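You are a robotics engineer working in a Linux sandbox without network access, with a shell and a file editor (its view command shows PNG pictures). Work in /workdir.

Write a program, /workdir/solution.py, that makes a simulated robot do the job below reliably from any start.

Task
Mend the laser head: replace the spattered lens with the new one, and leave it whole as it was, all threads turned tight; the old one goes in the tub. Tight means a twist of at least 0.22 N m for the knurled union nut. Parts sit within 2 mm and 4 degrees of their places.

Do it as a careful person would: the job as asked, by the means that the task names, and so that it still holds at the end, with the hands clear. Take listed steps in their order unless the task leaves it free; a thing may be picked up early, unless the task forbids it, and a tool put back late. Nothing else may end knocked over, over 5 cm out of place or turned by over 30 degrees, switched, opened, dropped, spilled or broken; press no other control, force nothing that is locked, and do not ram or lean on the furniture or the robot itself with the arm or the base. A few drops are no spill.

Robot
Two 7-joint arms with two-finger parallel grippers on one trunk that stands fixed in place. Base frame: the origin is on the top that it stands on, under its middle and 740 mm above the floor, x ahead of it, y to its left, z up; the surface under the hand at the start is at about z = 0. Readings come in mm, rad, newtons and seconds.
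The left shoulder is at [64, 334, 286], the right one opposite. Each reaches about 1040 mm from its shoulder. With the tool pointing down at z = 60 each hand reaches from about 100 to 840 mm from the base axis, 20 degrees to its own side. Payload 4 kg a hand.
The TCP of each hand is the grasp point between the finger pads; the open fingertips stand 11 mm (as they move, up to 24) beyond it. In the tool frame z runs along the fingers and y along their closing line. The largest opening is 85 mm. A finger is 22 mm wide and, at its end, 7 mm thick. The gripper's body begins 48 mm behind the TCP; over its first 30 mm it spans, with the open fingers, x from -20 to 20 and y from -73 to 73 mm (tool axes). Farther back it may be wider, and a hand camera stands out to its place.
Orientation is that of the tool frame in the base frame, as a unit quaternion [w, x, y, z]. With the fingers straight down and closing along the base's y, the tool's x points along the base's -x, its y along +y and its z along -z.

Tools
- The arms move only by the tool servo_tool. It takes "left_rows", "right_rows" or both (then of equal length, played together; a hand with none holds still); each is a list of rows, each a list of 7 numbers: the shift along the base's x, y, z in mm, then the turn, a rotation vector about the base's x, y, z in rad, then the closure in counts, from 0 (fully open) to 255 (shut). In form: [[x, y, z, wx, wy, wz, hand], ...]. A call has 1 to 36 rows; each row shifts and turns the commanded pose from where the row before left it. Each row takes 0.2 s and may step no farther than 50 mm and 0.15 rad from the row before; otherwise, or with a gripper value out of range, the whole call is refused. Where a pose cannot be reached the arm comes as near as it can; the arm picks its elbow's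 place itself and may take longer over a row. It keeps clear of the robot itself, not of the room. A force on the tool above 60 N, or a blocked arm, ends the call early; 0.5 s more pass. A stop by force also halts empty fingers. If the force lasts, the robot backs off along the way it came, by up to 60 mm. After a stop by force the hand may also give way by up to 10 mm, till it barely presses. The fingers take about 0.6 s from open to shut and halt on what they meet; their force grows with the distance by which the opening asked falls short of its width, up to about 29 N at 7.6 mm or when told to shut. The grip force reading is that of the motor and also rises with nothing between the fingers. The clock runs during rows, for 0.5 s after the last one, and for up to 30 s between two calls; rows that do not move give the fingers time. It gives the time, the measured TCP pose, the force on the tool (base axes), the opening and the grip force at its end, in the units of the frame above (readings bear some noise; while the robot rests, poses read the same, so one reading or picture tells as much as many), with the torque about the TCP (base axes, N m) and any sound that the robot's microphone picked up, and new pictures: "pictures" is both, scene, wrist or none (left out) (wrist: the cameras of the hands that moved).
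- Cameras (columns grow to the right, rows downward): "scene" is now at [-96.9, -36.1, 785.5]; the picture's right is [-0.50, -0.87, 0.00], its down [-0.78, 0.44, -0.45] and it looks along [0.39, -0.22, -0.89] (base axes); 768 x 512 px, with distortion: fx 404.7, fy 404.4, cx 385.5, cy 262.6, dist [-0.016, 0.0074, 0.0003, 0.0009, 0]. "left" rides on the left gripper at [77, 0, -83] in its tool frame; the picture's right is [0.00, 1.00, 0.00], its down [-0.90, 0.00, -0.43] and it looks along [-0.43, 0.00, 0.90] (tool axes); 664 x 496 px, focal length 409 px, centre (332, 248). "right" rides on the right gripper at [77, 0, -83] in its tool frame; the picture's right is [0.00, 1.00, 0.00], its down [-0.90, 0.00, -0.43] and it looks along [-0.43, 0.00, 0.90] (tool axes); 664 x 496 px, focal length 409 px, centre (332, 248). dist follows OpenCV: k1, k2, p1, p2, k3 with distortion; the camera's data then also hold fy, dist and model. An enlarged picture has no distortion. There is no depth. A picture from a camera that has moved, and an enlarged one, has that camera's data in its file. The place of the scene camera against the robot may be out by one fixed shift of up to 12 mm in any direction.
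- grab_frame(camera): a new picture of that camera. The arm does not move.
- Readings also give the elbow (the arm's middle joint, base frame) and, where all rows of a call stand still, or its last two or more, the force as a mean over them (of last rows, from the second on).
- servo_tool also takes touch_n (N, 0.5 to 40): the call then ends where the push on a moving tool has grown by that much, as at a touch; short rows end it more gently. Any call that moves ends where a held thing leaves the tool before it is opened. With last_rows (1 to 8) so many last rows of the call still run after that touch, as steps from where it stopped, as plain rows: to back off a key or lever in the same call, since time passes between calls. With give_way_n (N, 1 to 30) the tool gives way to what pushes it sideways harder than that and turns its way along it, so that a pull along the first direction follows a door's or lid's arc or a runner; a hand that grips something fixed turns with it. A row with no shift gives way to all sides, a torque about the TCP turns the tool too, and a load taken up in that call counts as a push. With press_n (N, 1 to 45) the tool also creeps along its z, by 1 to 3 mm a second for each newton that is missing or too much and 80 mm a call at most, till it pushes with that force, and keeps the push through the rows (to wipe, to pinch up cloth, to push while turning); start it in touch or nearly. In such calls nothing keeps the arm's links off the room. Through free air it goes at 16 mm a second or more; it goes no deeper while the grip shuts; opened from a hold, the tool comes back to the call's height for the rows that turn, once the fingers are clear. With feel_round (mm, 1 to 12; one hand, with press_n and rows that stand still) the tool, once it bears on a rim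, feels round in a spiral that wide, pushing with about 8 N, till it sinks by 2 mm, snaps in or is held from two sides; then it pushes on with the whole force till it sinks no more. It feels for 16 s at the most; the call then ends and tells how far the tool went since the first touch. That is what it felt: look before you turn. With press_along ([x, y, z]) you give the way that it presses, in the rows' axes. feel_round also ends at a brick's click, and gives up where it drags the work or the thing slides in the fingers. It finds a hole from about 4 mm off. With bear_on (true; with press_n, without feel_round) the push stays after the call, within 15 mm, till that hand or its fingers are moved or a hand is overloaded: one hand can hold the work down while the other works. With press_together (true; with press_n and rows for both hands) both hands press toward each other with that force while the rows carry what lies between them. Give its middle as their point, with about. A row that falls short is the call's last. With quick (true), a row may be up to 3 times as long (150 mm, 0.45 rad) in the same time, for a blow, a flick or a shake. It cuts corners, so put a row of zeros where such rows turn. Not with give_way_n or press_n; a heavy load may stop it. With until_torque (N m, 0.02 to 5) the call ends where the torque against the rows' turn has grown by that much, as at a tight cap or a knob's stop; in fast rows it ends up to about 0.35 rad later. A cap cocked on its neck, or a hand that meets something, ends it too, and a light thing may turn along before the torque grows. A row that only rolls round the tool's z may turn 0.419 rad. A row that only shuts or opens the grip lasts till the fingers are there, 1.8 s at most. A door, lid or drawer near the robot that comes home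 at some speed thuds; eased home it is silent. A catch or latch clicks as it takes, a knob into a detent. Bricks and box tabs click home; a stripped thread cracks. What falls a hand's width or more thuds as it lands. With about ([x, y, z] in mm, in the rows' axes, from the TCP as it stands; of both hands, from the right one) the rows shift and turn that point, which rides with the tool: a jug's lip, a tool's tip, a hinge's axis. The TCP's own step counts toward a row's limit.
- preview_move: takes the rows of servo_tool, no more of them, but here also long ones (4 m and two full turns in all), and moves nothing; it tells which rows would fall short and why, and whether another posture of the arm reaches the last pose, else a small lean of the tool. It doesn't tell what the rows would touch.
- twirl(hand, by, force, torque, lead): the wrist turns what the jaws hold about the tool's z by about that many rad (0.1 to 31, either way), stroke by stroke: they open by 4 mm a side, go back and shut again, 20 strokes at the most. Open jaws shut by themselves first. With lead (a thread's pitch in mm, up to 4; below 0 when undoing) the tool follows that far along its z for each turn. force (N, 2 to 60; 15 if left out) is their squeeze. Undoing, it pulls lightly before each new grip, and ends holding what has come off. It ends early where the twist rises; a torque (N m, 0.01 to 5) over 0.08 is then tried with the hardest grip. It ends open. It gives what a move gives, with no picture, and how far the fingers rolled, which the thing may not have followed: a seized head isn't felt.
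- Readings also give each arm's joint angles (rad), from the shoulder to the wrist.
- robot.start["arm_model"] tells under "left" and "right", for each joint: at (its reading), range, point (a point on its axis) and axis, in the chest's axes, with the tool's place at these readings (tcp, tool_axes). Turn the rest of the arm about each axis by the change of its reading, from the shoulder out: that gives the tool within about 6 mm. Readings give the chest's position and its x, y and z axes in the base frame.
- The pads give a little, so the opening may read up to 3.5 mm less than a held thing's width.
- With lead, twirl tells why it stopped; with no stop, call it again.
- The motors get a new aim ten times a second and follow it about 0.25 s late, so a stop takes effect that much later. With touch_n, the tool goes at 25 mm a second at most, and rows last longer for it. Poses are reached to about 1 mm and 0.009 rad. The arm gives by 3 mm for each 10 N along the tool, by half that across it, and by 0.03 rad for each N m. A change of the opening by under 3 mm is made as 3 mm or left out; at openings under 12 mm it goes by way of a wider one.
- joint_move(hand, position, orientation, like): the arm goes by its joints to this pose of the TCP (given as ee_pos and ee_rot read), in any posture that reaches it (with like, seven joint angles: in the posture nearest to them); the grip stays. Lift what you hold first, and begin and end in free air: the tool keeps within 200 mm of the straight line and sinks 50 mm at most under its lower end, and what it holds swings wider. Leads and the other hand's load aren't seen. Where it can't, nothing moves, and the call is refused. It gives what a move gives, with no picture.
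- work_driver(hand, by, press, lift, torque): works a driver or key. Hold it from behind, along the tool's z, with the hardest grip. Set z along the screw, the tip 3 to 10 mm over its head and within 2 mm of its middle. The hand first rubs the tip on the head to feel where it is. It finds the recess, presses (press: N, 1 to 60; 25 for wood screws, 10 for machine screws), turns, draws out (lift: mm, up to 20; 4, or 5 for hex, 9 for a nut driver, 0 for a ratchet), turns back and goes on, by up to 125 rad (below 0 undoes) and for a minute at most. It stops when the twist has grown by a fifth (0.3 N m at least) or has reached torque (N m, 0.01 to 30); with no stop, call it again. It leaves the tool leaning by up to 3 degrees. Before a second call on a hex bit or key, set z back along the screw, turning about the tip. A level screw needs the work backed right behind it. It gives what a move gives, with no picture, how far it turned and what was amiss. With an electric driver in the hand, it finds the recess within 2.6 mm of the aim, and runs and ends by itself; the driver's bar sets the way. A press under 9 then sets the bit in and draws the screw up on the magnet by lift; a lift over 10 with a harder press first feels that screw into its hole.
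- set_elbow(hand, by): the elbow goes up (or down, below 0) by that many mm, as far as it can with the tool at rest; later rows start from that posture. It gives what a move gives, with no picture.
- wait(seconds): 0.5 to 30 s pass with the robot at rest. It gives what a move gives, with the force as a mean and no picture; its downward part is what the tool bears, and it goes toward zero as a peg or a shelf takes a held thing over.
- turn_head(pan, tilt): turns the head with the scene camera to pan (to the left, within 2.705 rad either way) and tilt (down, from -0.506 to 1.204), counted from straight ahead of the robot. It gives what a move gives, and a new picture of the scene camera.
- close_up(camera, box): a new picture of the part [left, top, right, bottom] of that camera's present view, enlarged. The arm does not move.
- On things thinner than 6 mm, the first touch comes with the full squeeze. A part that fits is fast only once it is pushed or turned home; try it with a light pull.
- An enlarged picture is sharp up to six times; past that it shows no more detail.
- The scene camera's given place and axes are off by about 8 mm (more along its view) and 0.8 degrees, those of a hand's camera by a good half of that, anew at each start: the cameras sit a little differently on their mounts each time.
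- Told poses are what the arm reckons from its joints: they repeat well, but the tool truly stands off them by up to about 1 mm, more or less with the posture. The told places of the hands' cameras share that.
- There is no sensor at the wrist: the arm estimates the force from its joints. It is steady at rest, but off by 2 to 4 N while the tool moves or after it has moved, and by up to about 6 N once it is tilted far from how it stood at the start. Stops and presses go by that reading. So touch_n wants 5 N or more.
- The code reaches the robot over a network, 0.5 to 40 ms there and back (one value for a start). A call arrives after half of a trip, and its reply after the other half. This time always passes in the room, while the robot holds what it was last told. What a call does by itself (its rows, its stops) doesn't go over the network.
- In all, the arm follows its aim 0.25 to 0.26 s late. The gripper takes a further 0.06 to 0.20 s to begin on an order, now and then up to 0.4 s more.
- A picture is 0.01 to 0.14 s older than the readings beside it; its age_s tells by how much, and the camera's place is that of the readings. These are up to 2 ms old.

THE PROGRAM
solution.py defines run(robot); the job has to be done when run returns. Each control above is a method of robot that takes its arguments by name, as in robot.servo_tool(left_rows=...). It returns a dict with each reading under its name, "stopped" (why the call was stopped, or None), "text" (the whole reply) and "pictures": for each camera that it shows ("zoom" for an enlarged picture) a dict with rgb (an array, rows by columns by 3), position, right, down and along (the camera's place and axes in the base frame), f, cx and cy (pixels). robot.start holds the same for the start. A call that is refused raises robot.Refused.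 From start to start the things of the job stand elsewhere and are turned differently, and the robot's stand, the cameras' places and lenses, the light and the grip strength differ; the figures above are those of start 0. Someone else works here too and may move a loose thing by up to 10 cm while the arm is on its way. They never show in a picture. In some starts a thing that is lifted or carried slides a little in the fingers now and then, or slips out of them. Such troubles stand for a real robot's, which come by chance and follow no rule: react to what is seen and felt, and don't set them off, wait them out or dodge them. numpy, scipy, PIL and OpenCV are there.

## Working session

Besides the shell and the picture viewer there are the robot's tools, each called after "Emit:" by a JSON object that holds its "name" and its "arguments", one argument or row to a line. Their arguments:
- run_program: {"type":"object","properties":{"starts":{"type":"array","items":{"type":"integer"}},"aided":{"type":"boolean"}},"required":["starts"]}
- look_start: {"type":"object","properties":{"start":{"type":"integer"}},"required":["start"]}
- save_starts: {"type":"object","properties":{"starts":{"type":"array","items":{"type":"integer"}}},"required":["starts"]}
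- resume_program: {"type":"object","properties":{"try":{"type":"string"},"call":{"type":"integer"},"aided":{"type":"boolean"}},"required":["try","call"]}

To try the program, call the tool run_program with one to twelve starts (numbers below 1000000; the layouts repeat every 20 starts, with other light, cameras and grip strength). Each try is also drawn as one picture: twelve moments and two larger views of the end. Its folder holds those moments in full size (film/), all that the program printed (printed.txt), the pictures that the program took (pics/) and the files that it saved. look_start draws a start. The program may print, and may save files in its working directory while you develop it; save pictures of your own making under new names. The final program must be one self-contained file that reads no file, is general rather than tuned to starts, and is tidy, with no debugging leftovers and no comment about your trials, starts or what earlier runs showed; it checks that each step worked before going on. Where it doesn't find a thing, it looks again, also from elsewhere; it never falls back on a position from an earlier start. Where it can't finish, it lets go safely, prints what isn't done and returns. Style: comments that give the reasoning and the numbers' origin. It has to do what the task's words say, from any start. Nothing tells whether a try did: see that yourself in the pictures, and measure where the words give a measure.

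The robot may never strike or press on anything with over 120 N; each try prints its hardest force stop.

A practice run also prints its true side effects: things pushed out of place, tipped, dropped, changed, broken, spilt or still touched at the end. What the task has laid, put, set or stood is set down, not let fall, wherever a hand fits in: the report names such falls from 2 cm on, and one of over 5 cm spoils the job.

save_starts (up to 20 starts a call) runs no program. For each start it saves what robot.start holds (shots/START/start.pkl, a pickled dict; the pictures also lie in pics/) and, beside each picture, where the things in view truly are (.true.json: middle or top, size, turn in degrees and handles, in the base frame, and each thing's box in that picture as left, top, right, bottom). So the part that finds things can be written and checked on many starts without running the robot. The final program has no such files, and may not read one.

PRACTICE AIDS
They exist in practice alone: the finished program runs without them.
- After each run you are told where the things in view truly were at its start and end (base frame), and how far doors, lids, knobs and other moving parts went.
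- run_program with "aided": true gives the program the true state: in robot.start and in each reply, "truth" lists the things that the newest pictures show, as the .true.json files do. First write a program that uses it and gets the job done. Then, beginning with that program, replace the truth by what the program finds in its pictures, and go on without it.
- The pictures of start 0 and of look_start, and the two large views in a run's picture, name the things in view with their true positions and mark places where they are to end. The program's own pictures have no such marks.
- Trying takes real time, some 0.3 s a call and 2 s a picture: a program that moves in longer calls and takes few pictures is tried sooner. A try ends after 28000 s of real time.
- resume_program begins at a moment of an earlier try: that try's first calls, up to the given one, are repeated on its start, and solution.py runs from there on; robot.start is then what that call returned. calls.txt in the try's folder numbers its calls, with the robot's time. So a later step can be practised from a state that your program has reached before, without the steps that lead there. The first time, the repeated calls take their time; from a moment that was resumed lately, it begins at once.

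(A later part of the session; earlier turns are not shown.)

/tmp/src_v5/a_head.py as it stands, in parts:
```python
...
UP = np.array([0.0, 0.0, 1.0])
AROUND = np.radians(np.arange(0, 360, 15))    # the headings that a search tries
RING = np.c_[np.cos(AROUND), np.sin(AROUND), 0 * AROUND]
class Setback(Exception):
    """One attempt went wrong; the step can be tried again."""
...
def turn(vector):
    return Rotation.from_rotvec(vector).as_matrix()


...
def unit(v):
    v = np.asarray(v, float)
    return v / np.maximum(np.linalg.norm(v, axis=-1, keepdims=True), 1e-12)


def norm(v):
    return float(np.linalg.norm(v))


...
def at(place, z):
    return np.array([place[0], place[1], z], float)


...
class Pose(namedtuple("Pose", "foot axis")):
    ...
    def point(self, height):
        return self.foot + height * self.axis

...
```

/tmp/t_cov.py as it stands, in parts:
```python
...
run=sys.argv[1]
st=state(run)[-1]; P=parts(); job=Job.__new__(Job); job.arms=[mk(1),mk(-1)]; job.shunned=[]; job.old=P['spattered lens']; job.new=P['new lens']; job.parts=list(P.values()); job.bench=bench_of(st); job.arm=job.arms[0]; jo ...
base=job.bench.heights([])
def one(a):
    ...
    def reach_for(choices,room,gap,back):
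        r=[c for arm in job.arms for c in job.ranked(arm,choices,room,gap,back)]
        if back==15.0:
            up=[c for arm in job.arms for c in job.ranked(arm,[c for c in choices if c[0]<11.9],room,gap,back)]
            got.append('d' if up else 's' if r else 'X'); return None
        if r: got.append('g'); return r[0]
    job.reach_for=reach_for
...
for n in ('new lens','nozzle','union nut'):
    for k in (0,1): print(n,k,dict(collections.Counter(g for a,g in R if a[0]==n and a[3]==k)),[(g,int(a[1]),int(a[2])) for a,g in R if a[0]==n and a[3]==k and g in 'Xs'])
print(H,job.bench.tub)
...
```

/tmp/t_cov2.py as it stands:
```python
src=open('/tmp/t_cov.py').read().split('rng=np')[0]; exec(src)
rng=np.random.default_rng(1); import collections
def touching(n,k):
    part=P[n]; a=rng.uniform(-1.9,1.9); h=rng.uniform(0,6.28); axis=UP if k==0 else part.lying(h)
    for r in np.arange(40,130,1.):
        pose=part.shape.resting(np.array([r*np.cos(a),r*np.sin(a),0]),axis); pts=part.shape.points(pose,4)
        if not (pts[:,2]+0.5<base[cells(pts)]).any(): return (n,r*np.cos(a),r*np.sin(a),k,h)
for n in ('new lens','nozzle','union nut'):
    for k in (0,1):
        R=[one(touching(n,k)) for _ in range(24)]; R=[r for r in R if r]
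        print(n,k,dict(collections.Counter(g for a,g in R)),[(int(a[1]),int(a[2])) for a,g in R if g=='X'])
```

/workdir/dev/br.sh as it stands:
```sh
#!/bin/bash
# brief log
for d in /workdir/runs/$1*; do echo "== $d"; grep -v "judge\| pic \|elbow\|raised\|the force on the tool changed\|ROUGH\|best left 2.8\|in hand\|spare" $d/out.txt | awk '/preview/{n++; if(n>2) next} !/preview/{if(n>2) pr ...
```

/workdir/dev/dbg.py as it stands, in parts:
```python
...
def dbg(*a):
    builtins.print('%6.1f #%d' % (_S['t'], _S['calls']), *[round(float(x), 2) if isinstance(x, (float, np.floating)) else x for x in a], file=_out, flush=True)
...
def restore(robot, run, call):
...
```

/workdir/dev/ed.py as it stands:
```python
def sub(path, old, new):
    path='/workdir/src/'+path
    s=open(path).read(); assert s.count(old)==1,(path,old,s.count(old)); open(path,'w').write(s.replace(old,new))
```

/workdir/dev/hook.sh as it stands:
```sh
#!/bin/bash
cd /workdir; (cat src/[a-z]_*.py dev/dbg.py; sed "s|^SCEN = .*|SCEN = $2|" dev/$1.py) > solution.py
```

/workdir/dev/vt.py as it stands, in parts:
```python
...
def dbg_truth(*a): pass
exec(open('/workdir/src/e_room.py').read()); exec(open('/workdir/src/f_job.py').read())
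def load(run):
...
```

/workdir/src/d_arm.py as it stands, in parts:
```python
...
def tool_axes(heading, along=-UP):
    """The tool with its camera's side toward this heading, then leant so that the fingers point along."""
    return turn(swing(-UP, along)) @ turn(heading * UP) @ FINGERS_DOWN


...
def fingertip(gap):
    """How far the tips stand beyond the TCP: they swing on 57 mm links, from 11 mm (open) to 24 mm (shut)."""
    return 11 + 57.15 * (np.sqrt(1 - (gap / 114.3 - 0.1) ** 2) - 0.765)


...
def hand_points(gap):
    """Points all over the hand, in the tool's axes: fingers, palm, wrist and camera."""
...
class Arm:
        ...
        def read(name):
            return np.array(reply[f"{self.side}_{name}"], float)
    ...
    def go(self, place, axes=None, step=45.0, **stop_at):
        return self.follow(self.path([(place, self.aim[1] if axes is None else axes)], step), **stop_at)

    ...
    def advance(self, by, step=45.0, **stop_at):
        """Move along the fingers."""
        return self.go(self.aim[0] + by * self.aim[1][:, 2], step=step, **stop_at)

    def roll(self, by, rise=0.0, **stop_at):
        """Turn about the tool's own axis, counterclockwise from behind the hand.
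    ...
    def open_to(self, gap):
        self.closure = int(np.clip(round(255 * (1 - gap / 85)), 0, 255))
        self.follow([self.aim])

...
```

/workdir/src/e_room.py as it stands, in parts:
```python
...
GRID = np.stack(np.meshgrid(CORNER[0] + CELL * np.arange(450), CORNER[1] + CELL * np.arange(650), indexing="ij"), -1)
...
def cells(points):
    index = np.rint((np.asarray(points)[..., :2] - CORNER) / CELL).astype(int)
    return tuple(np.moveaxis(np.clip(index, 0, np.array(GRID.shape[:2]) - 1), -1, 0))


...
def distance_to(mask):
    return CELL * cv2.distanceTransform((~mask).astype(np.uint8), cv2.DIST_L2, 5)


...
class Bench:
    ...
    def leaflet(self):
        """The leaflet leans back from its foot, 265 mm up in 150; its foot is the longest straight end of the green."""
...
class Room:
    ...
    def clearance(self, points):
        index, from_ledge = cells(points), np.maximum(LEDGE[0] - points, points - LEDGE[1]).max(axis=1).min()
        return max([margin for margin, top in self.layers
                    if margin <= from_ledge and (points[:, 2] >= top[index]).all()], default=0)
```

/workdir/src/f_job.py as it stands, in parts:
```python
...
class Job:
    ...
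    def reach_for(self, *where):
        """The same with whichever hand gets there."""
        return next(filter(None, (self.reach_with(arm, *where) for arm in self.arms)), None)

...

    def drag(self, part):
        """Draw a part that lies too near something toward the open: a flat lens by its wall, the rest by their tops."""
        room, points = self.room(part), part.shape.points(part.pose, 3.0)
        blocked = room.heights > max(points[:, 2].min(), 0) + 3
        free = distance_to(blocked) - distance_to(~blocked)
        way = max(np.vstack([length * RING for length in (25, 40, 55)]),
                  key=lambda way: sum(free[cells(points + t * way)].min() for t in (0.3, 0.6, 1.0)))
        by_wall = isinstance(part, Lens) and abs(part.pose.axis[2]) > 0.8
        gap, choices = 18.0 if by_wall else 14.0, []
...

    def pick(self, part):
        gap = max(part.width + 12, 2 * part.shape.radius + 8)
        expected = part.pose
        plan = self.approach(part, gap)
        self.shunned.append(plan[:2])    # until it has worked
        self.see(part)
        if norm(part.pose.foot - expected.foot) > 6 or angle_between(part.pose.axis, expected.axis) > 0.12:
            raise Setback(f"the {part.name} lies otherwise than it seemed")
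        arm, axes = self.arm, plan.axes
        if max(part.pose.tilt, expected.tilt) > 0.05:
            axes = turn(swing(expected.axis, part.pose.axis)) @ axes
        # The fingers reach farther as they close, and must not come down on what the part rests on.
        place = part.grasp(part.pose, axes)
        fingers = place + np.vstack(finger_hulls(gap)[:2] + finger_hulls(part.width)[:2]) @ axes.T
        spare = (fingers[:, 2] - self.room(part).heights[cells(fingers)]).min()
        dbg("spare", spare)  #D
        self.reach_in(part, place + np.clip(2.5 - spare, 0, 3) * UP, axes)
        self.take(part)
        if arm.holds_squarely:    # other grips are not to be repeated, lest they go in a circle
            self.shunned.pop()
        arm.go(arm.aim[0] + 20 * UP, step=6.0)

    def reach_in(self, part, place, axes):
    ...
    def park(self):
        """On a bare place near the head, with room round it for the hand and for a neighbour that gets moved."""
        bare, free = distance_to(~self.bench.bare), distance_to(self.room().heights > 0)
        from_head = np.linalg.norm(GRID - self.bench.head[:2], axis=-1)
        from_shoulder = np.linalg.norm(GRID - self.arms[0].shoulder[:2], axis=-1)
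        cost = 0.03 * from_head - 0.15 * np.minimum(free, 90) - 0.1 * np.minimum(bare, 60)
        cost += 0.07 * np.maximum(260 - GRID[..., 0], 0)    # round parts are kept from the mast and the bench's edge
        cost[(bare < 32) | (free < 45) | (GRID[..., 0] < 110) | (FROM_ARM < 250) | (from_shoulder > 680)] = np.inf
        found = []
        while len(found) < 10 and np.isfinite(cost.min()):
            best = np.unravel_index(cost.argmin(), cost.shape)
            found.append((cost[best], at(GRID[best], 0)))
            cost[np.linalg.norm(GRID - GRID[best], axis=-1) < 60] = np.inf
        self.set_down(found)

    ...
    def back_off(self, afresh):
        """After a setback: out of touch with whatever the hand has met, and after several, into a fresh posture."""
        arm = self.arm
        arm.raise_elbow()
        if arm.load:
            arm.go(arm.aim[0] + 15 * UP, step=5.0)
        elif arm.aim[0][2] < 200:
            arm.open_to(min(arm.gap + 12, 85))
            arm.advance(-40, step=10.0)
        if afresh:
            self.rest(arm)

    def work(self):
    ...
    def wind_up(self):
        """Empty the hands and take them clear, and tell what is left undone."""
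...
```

View /tmp/a.png

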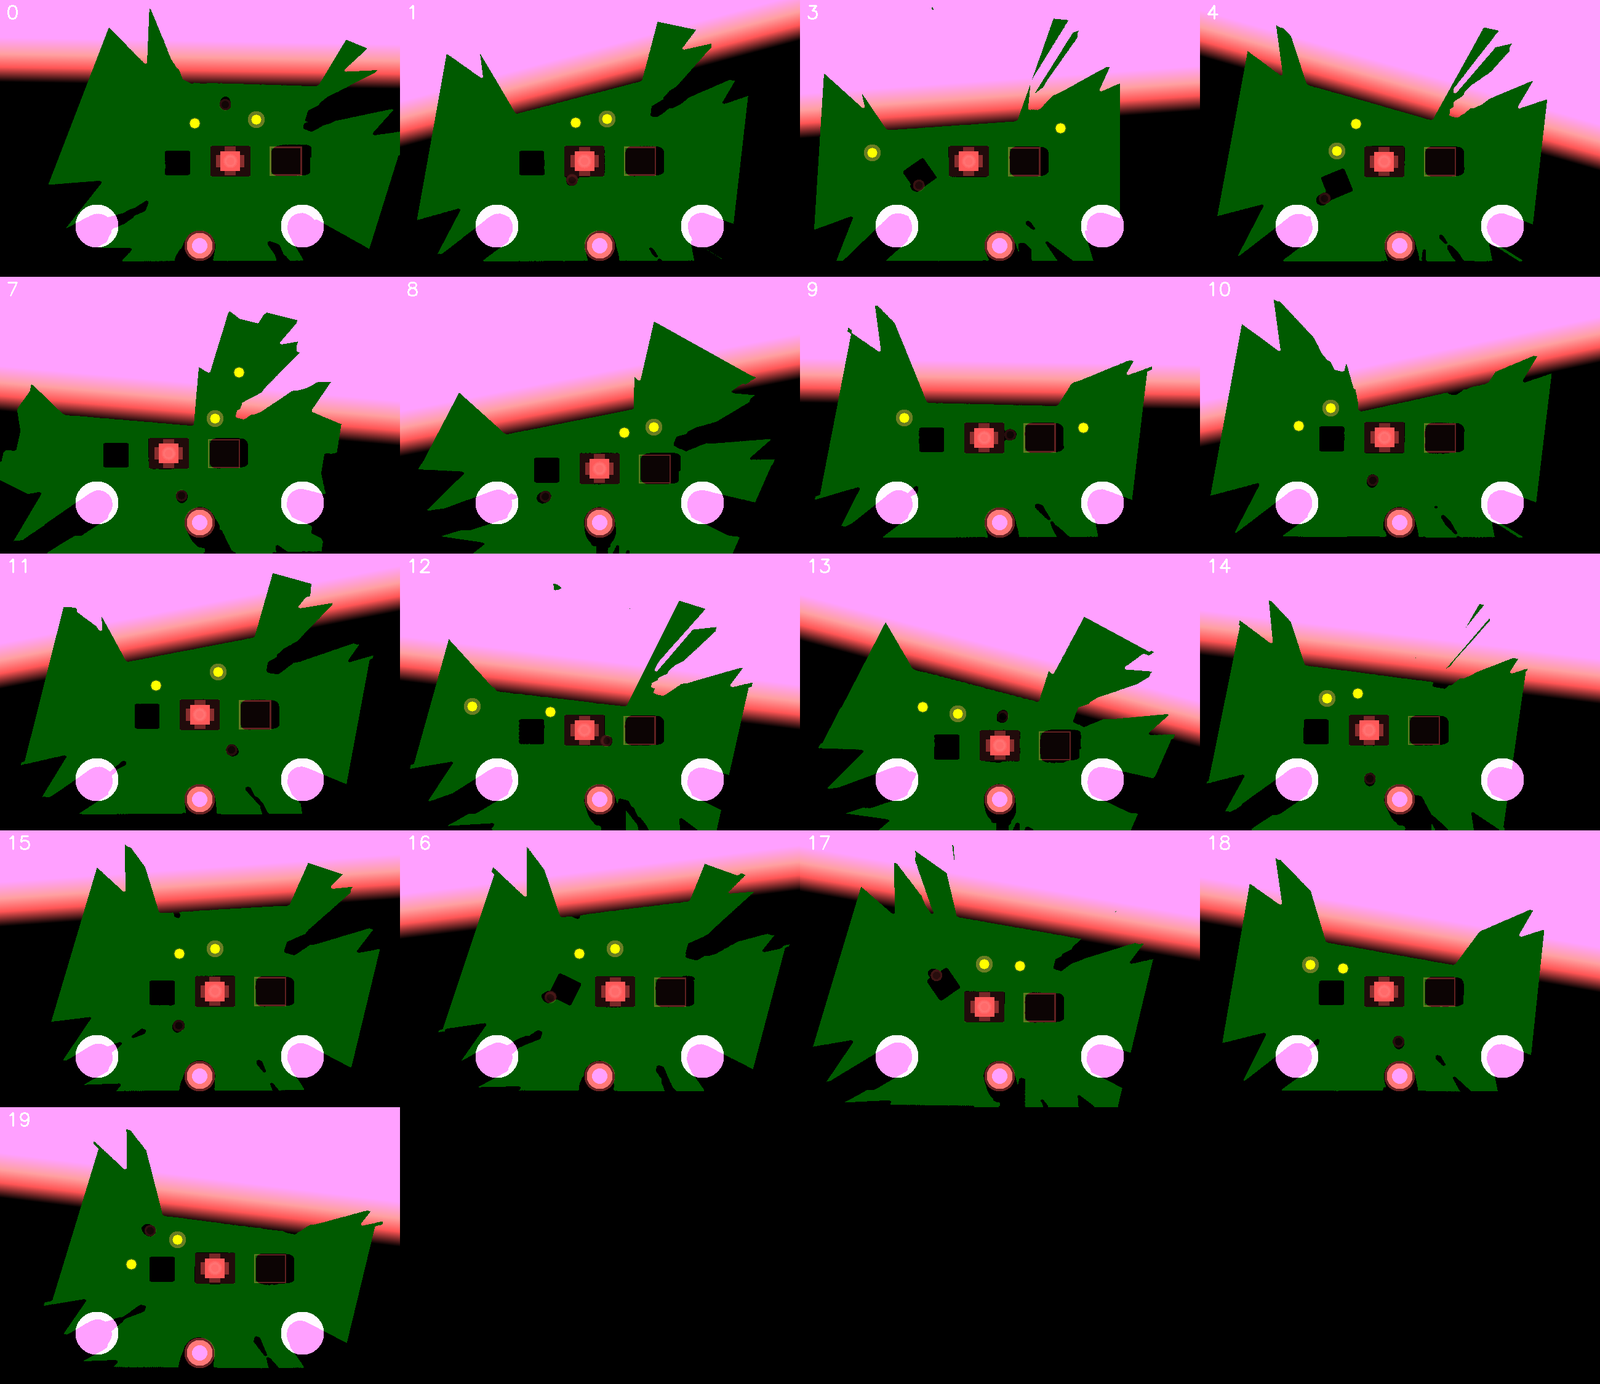

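```bash
cd /workdir; cat > /tmp/e6.py <<'E'
exec(open('/workdir/dev/ed.py').read())
sub('f_job.py','''        cost += 0.07 * np.maximum(260 - GRID[..., 0], 0)    # round parts are kept from the mast and the bench's edge
''','''        # Round parts roll, so they are kept from the mast and the bench's edge, and from the gap behind the leaflet.
        cost += 0.07 * np.maximum(abs(GRID[..., 0] - 320) - 60, 0)
''')
E
python3 /tmp/e6.py; python3 /tmp/t_park.py; cat > dev/x12.py <<'E'
SCEN = None
def _run(robot):
    job = restore(robot, *SCEN)
    for a in job.arms:
        a.rested = np.array([0.9, 0.3, 0, 1.3, 0, 1.5, 0]) * [a.sign, 1, a.sign, 1, a.sign, 1, a.sign]
    try:
        job.work()
    except Exception as why:
        dbg("TROUBLE", why, traceback.format_exc())
    job.wind_up()
E
dev/hook.sh x12 "('040_start1012',152)"; grep -n "STEP" runs/040_start1012/out.txt | tail -2;  grep -n "STEP" runs/040_start1014/out.txt | tail -2
```

```text
0 [ 275. -100.] [[378, 36], [408, -194]]
1 [275.  49.] [[368, 184], [408, -44]]
3 [275. 100.] [[302, 414], [380, -200]]
4 [274.  50.] [[308, 204], [396, 142]]
7 [225. 100.] [[338, -50], [268, 480]]
8 [175.   0.] [[310, -176], [292, -80]]
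9 [275.  50.] [[340, 310], [308, -272]]
10 [276.  49.] [[372, 224], [314, 328]]
11 [275.  -0.] [[370, 142], [410, -20]]
12 [225.  50.] [[302, 414], [284, 160]]
13 [175.  -0.] [[278, 136], [300, 250]]
14 [225. 100.] [[328, 236], [344, 136]]
15 [276. -50.] [[378, 86], [414, -50]]
16 [275. -50.] [[380, 84], [414, -50]]
17 [225.  50.] [[364, 50], [358, -66]]
18 [275.  50.] [[362, 290], [350, 184]]
19 [276. -50.] [[368, 72], [288, 222]]
133: 297.2 #147 STEP load nozzle ['spattered lens'] []
143: 302.3 #152 STEP load None ['spattered lens'] ['nozzle']
137: 335.1 #188 STEP load new lens [] []
146: 341.8 #194 STEP load None [] ['new lens']
```

Emit:
{"name": "resume_program", "arguments": {
  "try": "040_start1012",
  "call": 152,
  "aided": true
}}

```text
start 1012: the program ran to its end; ended at 764 s after 311 calls; force stops 0; side effects: none; picture: runs/041_start1012/film.png
truly, at the start (base frame, mm): new lens middle [191.0, -19.0, 14.0], turned -151.0 degrees; welding nozzle middle [225.0, 50.0, 150.0], turned -90.0 degrees; knurled union nut middle [225.0, 50.0, 114.0], turned -90.0 degrees; used tub top [225.0, -135.0, 4.0], turned -90.0 degrees; laser head leaflet middle [421.0, 113.0, 133.0], turned -97.0 degrees; optics pad middle [220.0, 220.0, 3.0], turned -90.0 degrees; tub middle [225.0, -135.0, 16.0], turned -90.0 degrees
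truly, at the end (base frame, mm): welding nozzle middle [225.0, 49.0, 150.0], turned -137.0 degrees; knurled union nut middle [225.0, 50.0, 114.0], turned -93.0 degrees; spattered lens middle [227.0, -135.0, 12.0], turned -61.0 degrees; used tub top [225.0, -135.0, 4.0], turned -90.0 degrees
Once more, as the new lens is not where it should be.
Once more, as the left arm did not get where it should.
Once more, as the left arm did not get where it should.
Once more, as the nozzle lies otherwise than it seemed.
Once more, as no grip had room at the nozzle.
The laser head is mended.
```

```bash
cd /workdir; dev/br.sh 041_start1012 250 | grep -v "close \[" | head -70; cat > /tmp/e7.py <<'E'
exec(open('/workdir/dev/ed.py').read())
sub('f_job.py','''        # Round parts roll, so they are kept from the mast and the bench's edge, and from the gap behind the leaflet.
        cost += 0.07 * np.maximum(abs(GRID[..., 0] - 320) - 60, 0)
''','''        # Round parts roll, so they are kept from the mast, the bench's edges and the gap behind the leaflet.
        cost += 0.07 * np.maximum(abs(GRID - [320, 0]) - [60, 300], 0).sum(axis=-1)
''')
E
python3 /tmp/e7.py; python3 /tmp/t_park.py | sed -n '3p;5p;7p;10p'; dev/hook.sh x12 "('040_start1014',194)"
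```

```text
== /workdir/runs/041_start1012
   0.0 #2 leaflet 163 92 -7.0
   0.0 #2 STEP load None ['spattered lens'] ['nozzle']
 308.4 #8 best left 4.8 [ 65.79 -88.12 130.  ] 0.8 [-0.23  0.23 -0.94] 2
 312.2 #12 best left 3.66 [ 65.79 -88.12 130.  ] -0.8 [-0.23  0.23 -0.94] 2
 315.6 #14 INSPECT nozzle c [ 36.99 -58.75  13.61] tilt 99.96 sure 0.68 ERR [-0.   0.2 -0.4] true tilt 100
 315.6 #14 STEP load None ['spattered lens'] []
 322.0 #17 best left 20.01 [224.81  49.66 127.66] 0.01 [ 0.  0. -1.] 107
 325.4 #19 SEE spattered lens c [224.88  49.32 106.52] tilt 0.31 sure 0.92 ERR [-0.1 -0.7 -0.5] true tilt 0
 331.4 #23 STEP load spattered lens [] []
 333.7 #26 tub (array([ 227., -135.]), np.float64(1.5707963267948966))
 333.7 #27 GRIP spattered lens c [ 223.47 -130.52  148.86] tilt 0.72 sure 0.96 ERR [-0.5 -0.5 -0.1] true tilt 0
 333.7 #28 best left 7.38 [ 227.09 -134.76   33.24] 0.71 [ 0.01 -0.01 -1.  ] 15
 341.0 #33 GRIP spattered lens c [ 226.83 -134.37   23.04] tilt 0.39 sure 0.95 ERR [-0.2 -0.4  0. ] true tilt 1
 344.1 #35 set down spattered lens [ 227. -135.    4.] [0. 0. 1.] 0.04
 346.2 #38 SEE spattered lens c [ 227.13 -134.82   11.13] tilt 0.45 sure 0.92 ERR [ 0.1  0.2 -0.9] true tilt 0
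 346.2 #38 STEP load None [] []
 347.1 #40 best left 16.59 [190.57 -28.92  31.47] -0.23 [-0.01  0.41 -0.91] 3
 352.5 #43 MOVED new lens [191. -19.  14.] [142. -45.   8.] 0 hand [191.1 -43.8 119.6]
 352.5 #44 SEE new lens c [190.35 -20.22  12.18] tilt 24.3 sure 0.0 ERR [50.4 25.8  4.2] true tilt 0
 352.5 #44 SETBACK the new lens is not where it should be
 355.2 #46 STEP load None [] ['new lens']
 366.5 #56 best left 4.8 [134.84 -47.12 130.  ] -0.8 [ 0.  0. -1.] 1
 370.0 #58 INSPECT new lens c [135.37 -46.86   7.42] tilt 0.11 sure 0.95 ERR [-0.6  0.1 -0.6] true tilt 0
 370.0 #58 STEP load None [] []
 375.3 #60 best left 3.46 [135.34 -46.88  28.58] 0.58 [ 0.  0. -1.] 15
 379.7 #64 SEE new lens c [135.2  -46.79   7.34] tilt 0.09 sure 0.97 ERR [-0.8  0.2 -0.7] true tilt 0
 385.4 #68 STEP load new lens [] []
 385.4 #69 GRIP new lens c [135.27 -47.1   28.  ] tilt 0.07 sure 0.98 ERR [ 0.3 -0.1  0. ] true tilt 0
 389.1 #73 GRIP new lens c [225.    49.73 131.49] tilt 0.13 sure 0.9 ERR [ 0.  -0.3 -0.5] true tilt 0
 390.5 #75 GRIP new lens c [224.86  49.7  117.01] tilt 0.09 sure 0.97 ERR [-0.1 -0.3  0. ] true tilt 0
 393.6 #77 on head new lens 0.21 [-0.5  1.1  1.5]
 395.8 #80 SEE new lens c [224.84  49.34 106.53] tilt 0.19 sure 0.94 ERR [-0.2 -0.7 -0.5] true tilt 0
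 395.8 #81 head [224.8   49.34  -0.  ] 0.77
 395.8 #81 STEP load None ['new lens'] []
 398.6 #83 best left 19.57 [ 55.82 -68.92  59.75] 1.53 [-0.1   0.36 -0.93] 87
 406.0 #87 drag nozzle [ 14.24 -53.13   0.  ] [ 56.1 -69.8  59.8] [-0.7  0.2  0.6] True
 409.4 #88 MOVED welding nozzle [ 38. -57.  14.] [ 37. -75.  14.] 100 hand [ 56.1 -69.8  59.8]
 409.4 #88 SETBACK the left arm did not get where it should
 411.8 #90 STEP load None ['new lens'] ['nozzle']
 424.5 #102 INSPECT nozzle c [ 36.47 -74.7   13.48] tilt 99.85 sure 0.68 ERR [-0.5  0.3 -0.5] true tilt 100
 424.5 #102 STEP load None ['new lens'] []
 429.3 #104 best left 30.13 [ 52.18 -75.39  30.19] 1.16 [-0.56  0.02 -0.83] 1
 437.1 #108 SEE nozzle c [ 36.7  -74.84  13.06] tilt 100.52 sure 0.57 ERR [-0.3  0.2 -0.9] true tilt 100
 443.3 #111    stopped: stopped in row 1 (left hand): the held thing left the tool; the commanded pose is now the measured one
 443.3 #111 SETBACK the left arm did not get where it should
 445.7 #113 STEP load None ['new lens'] []
 446.9 #115 best left 54.96 [ 52.22 -75.44  29.95] 1.17 [-0.55  0.02 -0.83] 1
 452.4 #119 SEE nozzle c [ 43.15 -75.92  13.08] tilt 100.3 sure 0.59 ERR [ 0.2 -0.9 -0.9] true tilt 100
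 452.4 #119 SETBACK the nozzle lies otherwise than it seemed
 455.3 #121 STEP load None ['new lens'] []
 458.1 #123 best left 12.97 [ 52.66 -75.92  49.03] 1.31 [-0.39  0.   -0.92] 143
 465.3 #127 drag nozzle [ 14.24 -53.13   0.  ] [ 52.3 -75.9  49.1] [-0.1  0.6  0.4] True
 468.6 #128 MOVED welding nozzle [ 43. -75.  14.] [  57. -127.   14.] 100 hand [ 52.3 -75.9  49.1]
 468.6 #128 dragged [  66.7 -129.1   48.9] [-0.1  4.8  5.4]
 469.3 #129 SETBACK no grip had room at the nozzle
 471.6 #131 STEP load None ['new lens'] ['nozzle']
 483.9 #143 INSPECT nozzle c [  56.79 -127.37   13.17] tilt 99.56 sure 0.67 ERR [-0.2 -0.4 -0.8] true tilt 100
 483.9 #143 STEP load None ['new lens'] []
 488.7 #145 best left 7.82 [  67.39 -128.42   32.31] 1.27 [-0.3   0.03 -0.95] 4
 494.1 #149 SEE nozzle c [  56.89 -127.61   13.67] tilt 99.87 sure 0.67 ERR [-0.1 -0.6 -0.3] true tilt 100
 500.9 #153 STEP load nozzle ['new lens'] []
 500.9 #154 GRIP nozzle c [  57.75 -127.39   33.51] tilt 99.95 sure 0.52 ERR [-0.2 -0.4 -0.5] true tilt 99
 500.9 #155 GRIP nozzle c [  57.73 -127.39   33.52] tilt 99.93 sure 0.52 ERR [-0.3 -0.4 -0.5] true tilt 99
 500.9 #156 best left 49.61 [302.05 424.18  31.82] 0.92 [ 0.   -0.29 -0.96] 56
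 516.0 #161 GRIP nozzle c [301.81 413.54  24.55] tilt 99.66 sure 0.54 ERR [-0.2 -0.5 -0.5] true tilt 99
 519.8 #163 set down nozzle [301.97 455.39  20.68] [ 0.   -0.99 -0.17] -0.22
 522.2 #166 SEE nozzle c [302.3  412.96  12.84] tilt 99.88 sure 0.65 ERR [ 0.3 -1.  -1.2] true tilt 100
 522.2 #166 STEP load None ['new lens'] []
 526.3 #169 best left 15.05 [302.3  404.9   27.82] -1.04 [-0.    0.68 -0.74] 2
3 [275. 100.] [[380, -200], [322, 228]]
7 [225. 100.] [[338, -50], [280, -208]]
9 [275.  50.] [[340, 310], [308, -272]]
12 [225.  50.] [[284, 160], [312, -298]]
```

Emit:
{"name": "resume_program", "arguments": {
  "try": "040_start1014",
  "call": 194,
  "aided": true
}}

```text
start 1014: the program ran to its end; ended at 936 s after 995 calls; force stops 2, the hardest at 62 N; side effects: none; picture: runs/042_start1014/film.png
truly, at the start (base frame, mm): new lens middle [68.0, 97.0, 8.0], turned 42.0 degrees; welding nozzle middle [225.0, 100.0, 150.0], turned -90.0 degrees; knurled union nut middle [225.0, 100.0, 114.0], turned -90.0 degrees; used tub top [225.0, -85.0, 4.0], turned -90.0 degrees; laser head leaflet middle [502.0, 85.0, 133.0], turned -98.0 degrees; optics pad middle [220.0, 270.0, 3.0], turned -90.0 degrees
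truly, at the end (base frame, mm): new lens middle [38.0, 45.0, 18.0], turned -31.0 degrees; welding nozzle middle [344.0, 137.0, 42.0], turned -90.0 degrees; knurled union nut middle [328.0, 236.0, 18.0], turned -37.0 degrees; spattered lens middle [226.0, -85.0, 12.0], turned -61.0 degrees; used tub top [225.0, -85.0, 4.0], turned -90.0 degrees
Once more, as the left arm did not get where it should.
Once more, as the left arm did not get where it should.
Once more, as the left arm did not get where it should.
Once more, as the left arm did not get where it should.
Once more, as the left arm did not get where it should.
Once more, as the right arm did not get where it should.
Once more, as the new lens lies otherwise than it seemed.
Once more, as the right arm did not get where it should.
Once more, as the new lens lies otherwise than it seemed.
Once more, as the right arm did not get where it should.
Once more, as there is no way to set the new lens down.
Once more, as there is no way to set the new lens down.
Once more, as there is no way to set the new lens down.
Once more, as there is no way to set the new lens down.
Once more, as there is no way to set the new lens down.
Once more, as there is no way to set the new lens down.
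Once more, as there is no way to set the new lens down.
Once more, as there is no way to set the new lens down.
Once more, as there is no way to set the new lens down.
Once more, as there is no way to set the new lens down.
Once more, as there is no way to set the new lens down.
Once more, as there is no way to set the new lens down.
Once more, as there is no way to set the new lens down.
Once more, as there is no way to set the new lens down.
Once more, as there is no way to set the new lens down.
Once more, as there is no way to set the new lens down.
Once more, as there is no way to set the new lens down.
Once more, as there is no way to set the new lens down.
Once more, as there is no way to set the new lens down.
Once more, as there is no way to set the new lens down.
Once more, as there is no way to set the new lens down.
Not done: the new lens is not in its place on the head; the nozzle is not in its place on the head; the union nut is not in its place on the head; the union nut is not tight.
```

```bash
cd /workdir; dev/br.sh 042_start1014 330 | grep -v "close \[" | head -100
```

```text
== /workdir/runs/042_start1014
   0.0 #2 leaflet 120 182 -7.0
   0.0 #2 STEP load None [] ['new lens']
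 355.0 #10 best left 10.8 [ 71.78  74.05 130.  ] 0.8 [-0.23 -0.23 -0.94] 1
 358.8 #14 best left 3.66 [ 84.37  43.66 130.  ] -0.8 [-0.33  0.   -0.94] 2
 365.3 #18 best left 12.3 [ 71.78  74.05 130.  ] -2.3 [-0.23 -0.23 -0.94] 1
 369.7 #20 INSPECT new lens c [47.06 44.03 17.11] tilt 89.69 sure 0.88 ERR [ 0.1  0.  -0.9] true tilt 90
 369.7 #20 STEP load None [] []
 373.3 #22    preview: left hand would fall short: row 7 (row 7: the arm would meet the robot's body; short by 7.0 mm and 0.0 rad; no clear posture reaches the las
 373.3 #23    preview: left hand would fall short: row 7 (row 7: the arm would meet the robot's body; short by 7.0 mm and 0.0 rad; no clear posture reaches the las
   ( 4 previews)
 373.3 #26 best left 57.55 [61.73 51.98 52.87] -2.14 [-0.6  -0.33 -0.73] 13
 380.6 #30 drag new lens [38.89 38.89  0.  ] [64.4 54.1 56.5] [1.3 0.3 0.7] True
 383.9 #31 SETBACK the left arm did not get where it should
 387.4 #34 STEP load None [] ['new lens']
 397.3 #41 best left 10.8 [ 74.55  76.26 130.  ] 0.8 [-0.23 -0.23 -0.94] 1
 407.4 #49 best left 12.3 [ 74.55  76.26 130.  ] -2.3 [-0.23 -0.23 -0.94] 1
 411.9 #51 INSPECT new lens c [47.35 44.19 17.73] tilt 89.83 sure 0.9 ERR [ 0.3  0.2 -0.3] true tilt 90
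 411.9 #51 STEP load None [] []
 416.6 #53    preview: left hand would fall short: row 7 (row 7: the arm would meet the robot's body; short by 8.0 mm and 0.0 rad; no clear posture reaches the las
 416.6 #54    preview: left hand would fall short: row 7 (row 7: the arm would meet the robot's body; short by 8.0 mm and 0.0 rad; no clear posture reaches the las
   ( 4 previews)
 416.6 #57 best left 38.21 [61.49 52.35 53.82] -0.52 [-0.58 -0.33 -0.74] 52
 425.8 #61 drag new lens [47.63 27.5   0.  ] [64.4 53.8 57. ] [ 1.6 -0.2  0.3] True
 429.1 #62 SETBACK the left arm did not get where it should
 432.2 #64    stopped: stopped in row 4 (left hand): the force on the tool passed its limit at 62 N (the readings are from after the stop); the commanded pose is n
 432.2 #64 STEP load None [] ['new lens']
 433.6 #65 SETBACK the left arm did not get where it should
 435.7 #67    stopped: stopped in row 5 (left hand): the force on the tool passed its limit at 62 N (the readings are from after the stop); the commanded pose is n
 435.7 #67 STEP load None [] ['new lens']
 451.1 #77 best left 10.8 [ 75.52  72.64 130.  ] 0.8 [-0.23 -0.23 -0.94] 1
 465.5 #85 best left 12.3 [ 75.52  72.64 130.  ] -2.3 [-0.23 -0.23 -0.94] 1
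 469.9 #87 INSPECT new lens c [47.33 44.32 17.84] tilt 89.78 sure 0.89 ERR [ 0.3  0.3 -0.2] true tilt 90
 469.9 #87 STEP load None [] []
 475.1 #89    preview: left hand would fall short: row 7 (row 7: the arm would meet the robot's body; short by 7.0 mm and 0.0 rad; no clear posture reaches the las
 475.1 #90    preview: left hand would fall short: row 7 (row 7: the arm would meet the robot's body; short by 7.0 mm and 0.0 rad; no clear posture reaches the las
   ( 4 previews)
 475.1 #93 best left 57.58 [62.   52.28 53.6 ] -2.14 [-0.6  -0.33 -0.73] 13
 483.7 #97 SETBACK the left arm did not get where it should
 487.4 #100 STEP load None [] ['new lens']
 498.2 #107 best left 10.8 [ 72.71  71.78 130.  ] 0.8 [-0.23 -0.23 -0.94] 1
 502.6 #111 best left 3.66 [ 84.11  44.24 130.  ] -0.8 [-0.33  0.   -0.94] 3
 509.2 #115 best left 12.3 [ 72.71  71.78 130.  ] -2.3 [-0.23 -0.23 -0.94] 1
 513.6 #117 INSPECT new lens c [44.52 44.82 17.77] tilt 89.17 sure 0.9 ERR [-0.5 -0.2 -0.2] true tilt 90
 513.6 #117 STEP load None [] []
 518.1 #119    preview: left hand would fall short: row 8 (row 8: the arm would meet the robot's body; short by 6.0 mm and 0.0 rad; no clear posture reaches the las
 518.1 #120    preview: left hand would fall short: row 8 (row 8: the arm would meet the robot's body; short by 6.0 mm and 0.0 rad; no clear posture reaches the las
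   ( 4 previews)
 518.1 #123 best left 62.32 [60.28 53.09 52.52] 0.05 [-0.65 -0.34 -0.68] 8
 528.7 #127 drag new lens [27.5  47.63  0.  ] [62.8 54.3 55.4] [-0.6 -0.7  0.5] True
 532.0 #128 SETBACK the left arm did not get where it should
 534.8 #130 STEP load None [] ['new lens']
 560.2 #149 best left 4.3 [221.21 -83.01 130.  ] -2.3 [ 0.  0. -1.] 1
 563.5 #151 INSPECT new lens none
 566.7 #153 best left 4.3 [114.37 -25.03 300.  ] -2.3 [-0.23  0.23 -0.94] 5
 580.8 #160 best right 4.8 [ 70.7   78.29 130.  ] 0.8 [-0.23 -0.23 -0.94] 2
 611.6 #172 best right 6.3 [ 70.7   78.29 130.  ] -2.3 [-0.23 -0.23 -0.94] 2
 617.3 #174 INSPECT new lens c [40.51 44.15 17.2 ] tilt 90.17 sure 0.98 ERR [-0.5 -0.8 -0.8] true tilt 90
 617.3 #174 STEP load None [] []
 627.2 #178    preview: left hand would fall short: row 9 (row 9: the arm would meet the robot's body; short by 9.0 mm and 0.0 rad; no clear posture reaches the las
 627.2 #179    preview: left hand would fall short: row 9 (row 9: the arm would meet the robot's body; short by 9.0 mm and 0.0 rad; no clear posture reaches the las
   ( 11 previews)
 629.7 #190 best right 36.57 [52.19 60.33 52.64] -0.59 [-0.43 -0.55 -0.72] 39
 642.9 #194 SETBACK the right arm did not get where it should
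 646.1 #196 STEP load None [] ['new lens']
 659.2 #204 best left 10.8 [ 67.7   73.69 130.  ] 0.8 [-0.23 -0.23 -0.94] 1
 664.6 #208 best left 3.66 [ 79.36  45.54 130.  ] -0.8 [-0.33  0.   -0.94] 3
 671.3 #212 best left 12.3 [ 67.7   73.69 130.  ] -2.3 [-0.23 -0.23 -0.94] 1
 675.8 #214 INSPECT new lens c [39.53 44.67 18.02] tilt 90.15 sure 0.97 ERR [0.5 0.7 0. ] true tilt 90
 675.8 #214 STEP load None [] []
 675.8 #215    preview: left hand would fall short: row 3 (row 3: the arm would meet the robot's body; short by 8.0 mm and 0.052 rad; another posture of the arm rea
 688.5 #220 best right 28.96 [47.08 59.48 33.26] -0.36 [-0.25 -0.48 -0.84] 1
 697.9 #224 SEE new lens c [39.16 44.31 17.77] tilt 90.47 sure 0.97 ERR [ 0.2  0.3 -0.2] true tilt 90
 697.9 #224 SETBACK the new lens lies otherwise than it seemed
 700.7 #226 STEP load None [] []
 708.1 #230    preview: left hand would fall short: row 9 (row 9: the arm would meet the robot's body; short by 8.0 mm and 0.0 rad; no clear posture reaches the las
 708.1 #231    preview: left hand would fall short: row 9 (row 9: the arm would meet the robot's body; short by 8.0 mm and 0.0 rad; no clear posture reaches the las
   ( 11 previews)
 710.7 #242 best right 34.02 [51.09 60.37 53.19] -0.59 [-0.43 -0.55 -0.72] 38
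 724.5 #246 SETBACK the right arm did not get where it should
 726.7 #248 STEP load None [] ['new lens']
 741.2 #257 best left 10.8 [ 65.91  72.2  130.  ] 0.8 [-0.23 -0.23 -0.94] 1
 745.8 #261 best left 3.66 [ 77.56  44.07 130.  ] -0.8 [-0.33  0.   -0.94] 3
 752.5 #265 best left 12.3 [ 65.91  72.2  130.  ] -2.3 [-0.23 -0.23 -0.94] 1
 757.0 #267 INSPECT new lens c [38.39 44.5  18.02] tilt 90.14 sure 0.95 ERR [0.4 0.5 0. ] true tilt 90
 757.0 #267 STEP load None [] []
 757.0 #268    preview: left hand would fall short: row 4 (row 4: the arm would meet the robot's body; short by 91.0 mm and 0.628 rad; another posture of the arm re
 769.3 #273 best right 44.01 [46.88 58.79 33.26] -0.41 [-0.28 -0.47 -0.84] 1
 779.2 #277 SEE new lens c [37.72 44.08 17.93] tilt 90.34 sure 0.96 ERR [-0.3  0.1 -0.1] true tilt 90
 779.2 #277 SETBACK the new lens lies otherwise than it seemed
 782.8 #279 STEP load None [] []
 784.1 #281 best right 79.32 [46.36 58.62 33.02] -0.41 [-0.29 -0.48 -0.83] 1
 789.3 #285 SEE new lens c [37.96 44.17 17.79] tilt 90.38 sure 0.97 ERR [-0.   0.2 -0.2] true tilt 90
 795.1 #289    q right [ 1.17  1.   -0.47  1.48  0.12  1.26 -0.58] [203.1  -7.  514. ] [45.9, 58.6, 40.1] 4 ["right hand out of reach, approached as far as the arm can: row 3 (row 3: the arm would meet the robot's body; short by 5.0 mm and 0.0 rad)"]
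 795.1 #289 SETBACK the right arm did not get where it should
 795.8 #290    q right [ 1.17  1.   -0.47  1.48  0.12  1.26 -0.58] [203.2  -7.  515. ] [45.9, 58.8, 40.8] 4 ["right hand out of reach, approached as far as the arm can: row 1 (row 1: the arm would meet the robot's body; short by 3.0 mm and 0.0 rad)"]
 795.8 #290 STEP load new lens [] []
 795.8 #291 GRIP new lens c [37.38 44.54 26.13] tilt 90.28 sure 0.9 ERR [-0.6  0.5  0.1] true tilt 90
 795.8 #292 GRIP new lens c [37.35 44.47 26.11] tilt 90.25 sure 0.9 ERR [-0.6  0.5  0.1] true tilt 90
 795.8 #293    preview: right hand would fall short: row 1, 2, 3, 4, 5, 6, 7, 8, 9, 10, 11 (row 1: the arm would meet the robot's body; short by 130.0 mm and 0.0 ra
```

View /workdir/runs/042_start1014/film.png

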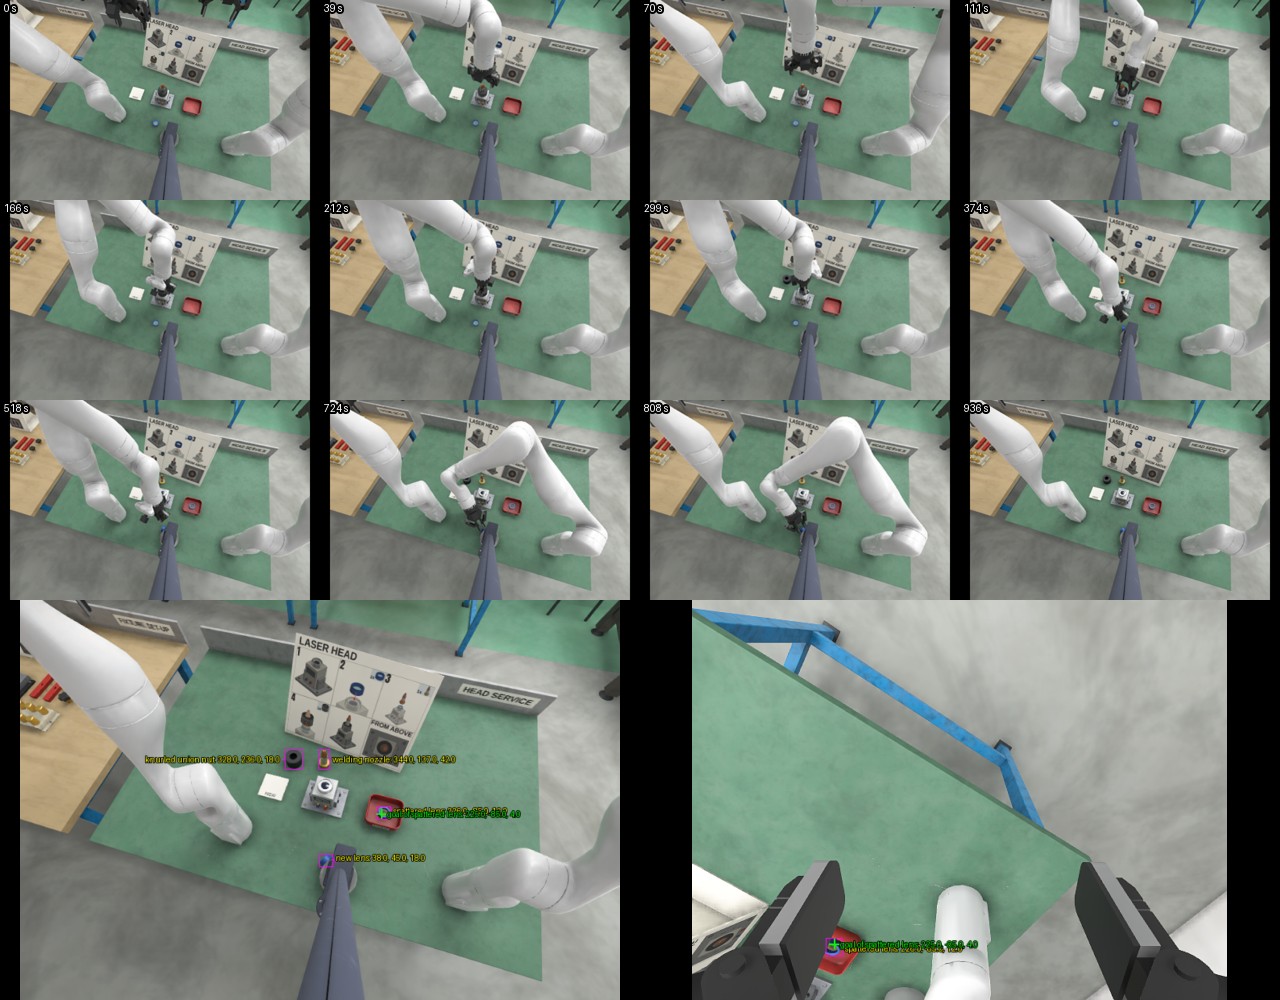

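```bash
cd /workdir; cat > /tmp/e8.py <<'E'
exec(open('/workdir/dev/ed.py').read())
s=open('/workdir/src/f_job.py').read()
a=s.index('    def drag(self, part):'); b=s.index('    def pick(self, part):')
s=s[:a]+'''    def holds(self, part, points, way):
        """Holds on a part that the fingers cannot get round: (pinched, opening, [(cost, fingertips, axes)])."""
        axis, height = part.pose.axis, part.shape.height
        tools = [(10 * abs(lean) + 30 * slant, tool_axes(heading, unit(-UP - slant * unit(way))) @ turn([0, lean, 0]))
                 for heading, lean, slant in product(AROUND, (0.0, -0.4, 0.4), (0.0, 0.4, 0.9))]
        if isinstance(part, Lens) and abs(axis[2]) > 0.8:
            # By its wall: one finger in the middle of the ring, short of the glass, and one 3.5 mm outside it.
            yield True, 18.0, [(cost, part.middle + 12.5 * axes[:, 1] + 4.5 * UP, axes) for cost, axes in tools]
        elif part is not self.nozzle:
            # By its two ends, with the tips a little short of its axis.
            yield True, height + 14, [(cost, part.middle - 4 * axes[:, 2], axes)
                                      for cost, axes in tools if abs(np.dot(axes[:, 1], axis)) > 0.96]
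        # Pressed from above, best with the two tips astride it, so that it cannot roll.
        tops = [at(spot, points[np.linalg.norm((points - spot)[:, :2], axis=1) < 14, 2].max())
                for spot in (part.pose.point(share * height) for share in (0.5, 0.3, 0.7))]
        yield False, 14.0, [(cost + rank + 30 * abs(np.dot(axes[:, 1], axis)), top, axes)
                            for rank, top in enumerate(tops) for cost, axes in tools]

    def drag(self, part):
        """Draw a part that lies too near something toward the open."""
        room, points, back = self.room(part), part.shape.points(part.pose, 3.0), part.shape.radius + 5
        blocked = room.heights > max(points[:, 2].min(), 0) + 3
        free = distance_to(blocked) - distance_to(~blocked)
        way = max(np.vstack([length * RING for length in (25, 40, 55)]),
                  key=lambda way: sum(free[cells(points + t * way)].min() for t in (0.3, 0.6, 1.0)))
        for pinched, gap, holds in self.holds(part, points, way):
            hand, reach = hand_points(gap), fingertip(gap)
            choices = [(cost, tips - reach * axes[:, 2], axes) for cost, tips, axes in holds
                       if room.clearance(tips + way + (hand - reach * UP) @ axes.T)]
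            plan = self.reach_for(choices, room, gap, back)
            if plan:
                self.shunned.append(plan[:2])
                arm = self.arm
                touched = arm.advance(back if pinched else back + 10, step=2.0, touch_n=6)
                dbg("drag", part.name, pinched, way, arm.place, arm.force, touched)  #D
                with suppress(Setback):    # it may get away from the fingers
                    if pinched:
                        arm.open_to(0)
                        arm.go(arm.aim[0] + way + 2 * UP, step=4.0, touch_n=10)
                    elif touched:
                        arm.go(arm.aim[0] + way, step=4.0, press_n=6, press_along=[0, 0, -1])
                dbg("dragged", arm.place, arm.force, arm.gap)  #D
                arm.open_to(gap)
                arm.go(arm.aim[0] + 30 * UP)
                return

'''+s[b:]
open('/workdir/src/f_job.py','w').write(s)
sub('f_job.py','''        arm.go(arm.aim[0] + 20 * UP, step=6.0)
''','''        under_ledge = norm(arm.place[:2]) < 130    # of the mast; there the only way out is the way in
        arm.go(arm.aim[0] + (-part.depth * axes[:, 2] if under_ledge else 20 * UP), step=6.0)
''')
sub('f_job.py','''            arm.go(arm.aim[0] + 15 * UP, step=5.0)
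        elif''','''            arm.go(arm.aim[0] + 15 * UP, step=5.0, touch_n=15)
        elif''')
sub('f_job.py','''            arm.advance(-40, step=10.0)
''','''            arm.advance(-40, step=5.0, touch_n=15)
''')
E
python3 /tmp/e8.py
python3 - <<'E'
s=open('/tmp/t_cov.py').read()
a=s.index('        if back==15.0:'); b=s.index("        if r: got.append('g')")
s=s[:a]+'''        if back==part.shape.radius+5:
            got.append('X' if not r else 'P' if gap==14 else 'w' if gap==18 else 'e')
            if r: raise Setback('x')
            return None
'''+s[b:]
s=s.replace("job.new=P['new lens'];","job.new=P['new lens']; job.nozzle=P['nozzle'];").replace("g in 'Xs'","g in 'X'")
open('/tmp/t_cov.py','w').write(s)
E
time OMP_NUM_THREADS=1 python3 /tmp/t_cov2.py 040_start1014;  time OMP_NUM_THREADS=1 python3 /tmp/t_cov.py 039_start7; dev/hook.sh x12 "('040_start1014',194)"
```

```text
new lens 0 {'g': 20, 'w': 4} []
new lens 1 {'P': 18, 'e': 5, 'g': 1} []
nozzle 0 {'g': 23, 'P': 1} []
nozzle 1 {'P': 11, 'g': 13} []
union nut 0 {'g': 22, 'P': 2} []
union nut 1 {'g': 16, 'P': 5, 'e': 3} []
new lens 0 {'g': 34} []
new lens 1 {'g': 21, 'X': 2, 'P': 4, 'e': 4} [('X', 377, -8), ('X', 388, -2)]
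nozzle 0 {'g': 35} []
nozzle 1 {'g': 29, 'P': 4} []
union nut 0 {'g': 28, 'P': 1, 'X': 1} [('X', 457, -24)]
union nut 1 {'g': 16, 'P': 3, 'e': 2, 'X': 1} [('X', 453, -27)]
[224.76 100.45   0.  ] (array([ 243.19, -107.75]), np.float64(1.8844169678234073))
(('union nut', 441, -42, 1, 0.23374982659727137), 'P')
real	0m51.690s
user	0m50.932s
sys	0m0.512s

real	0m55.944s
user	0m55.597s
sys	0m0.324s
```

Emit:
{"name": "resume_program", "arguments": {
  "try": "040_start1014",
  "call": 194,
  "aided": true
}}

```text
start 1014: the program ran to its end; ended at 944 s after 373 calls; force stops 0; side effects: none; picture: runs/043_start1014/film.png
truly, at the start (base frame, mm): new lens middle [68.0, 97.0, 8.0], turned 42.0 degrees; welding nozzle middle [225.0, 100.0, 150.0], turned -90.0 degrees; knurled union nut middle [225.0, 100.0, 114.0], turned -90.0 degrees; used tub top [225.0, -85.0, 4.0], turned -90.0 degrees; laser head leaflet middle [502.0, 85.0, 133.0], turned -98.0 degrees; optics pad middle [220.0, 270.0, 3.0], turned -90.0 degrees
truly, at the end (base frame, mm): welding nozzle middle [226.0, 100.0, 150.0], turned 131.0 degrees; knurled union nut middle [225.0, 100.0, 114.0], turned 50.0 degrees; spattered lens middle [226.0, -85.0, 12.0], turned -61.0 degrees; used tub top [225.0, -85.0, 4.0], turned -90.0 degrees
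Once more, as no grip had room at the new lens.
Looking for it, as the nozzle slipped out of the fingers.
Looking for it, as the nozzle slipped out of the fingers.
Once more, as the union nut is not where it should be.
The laser head is mended.
```

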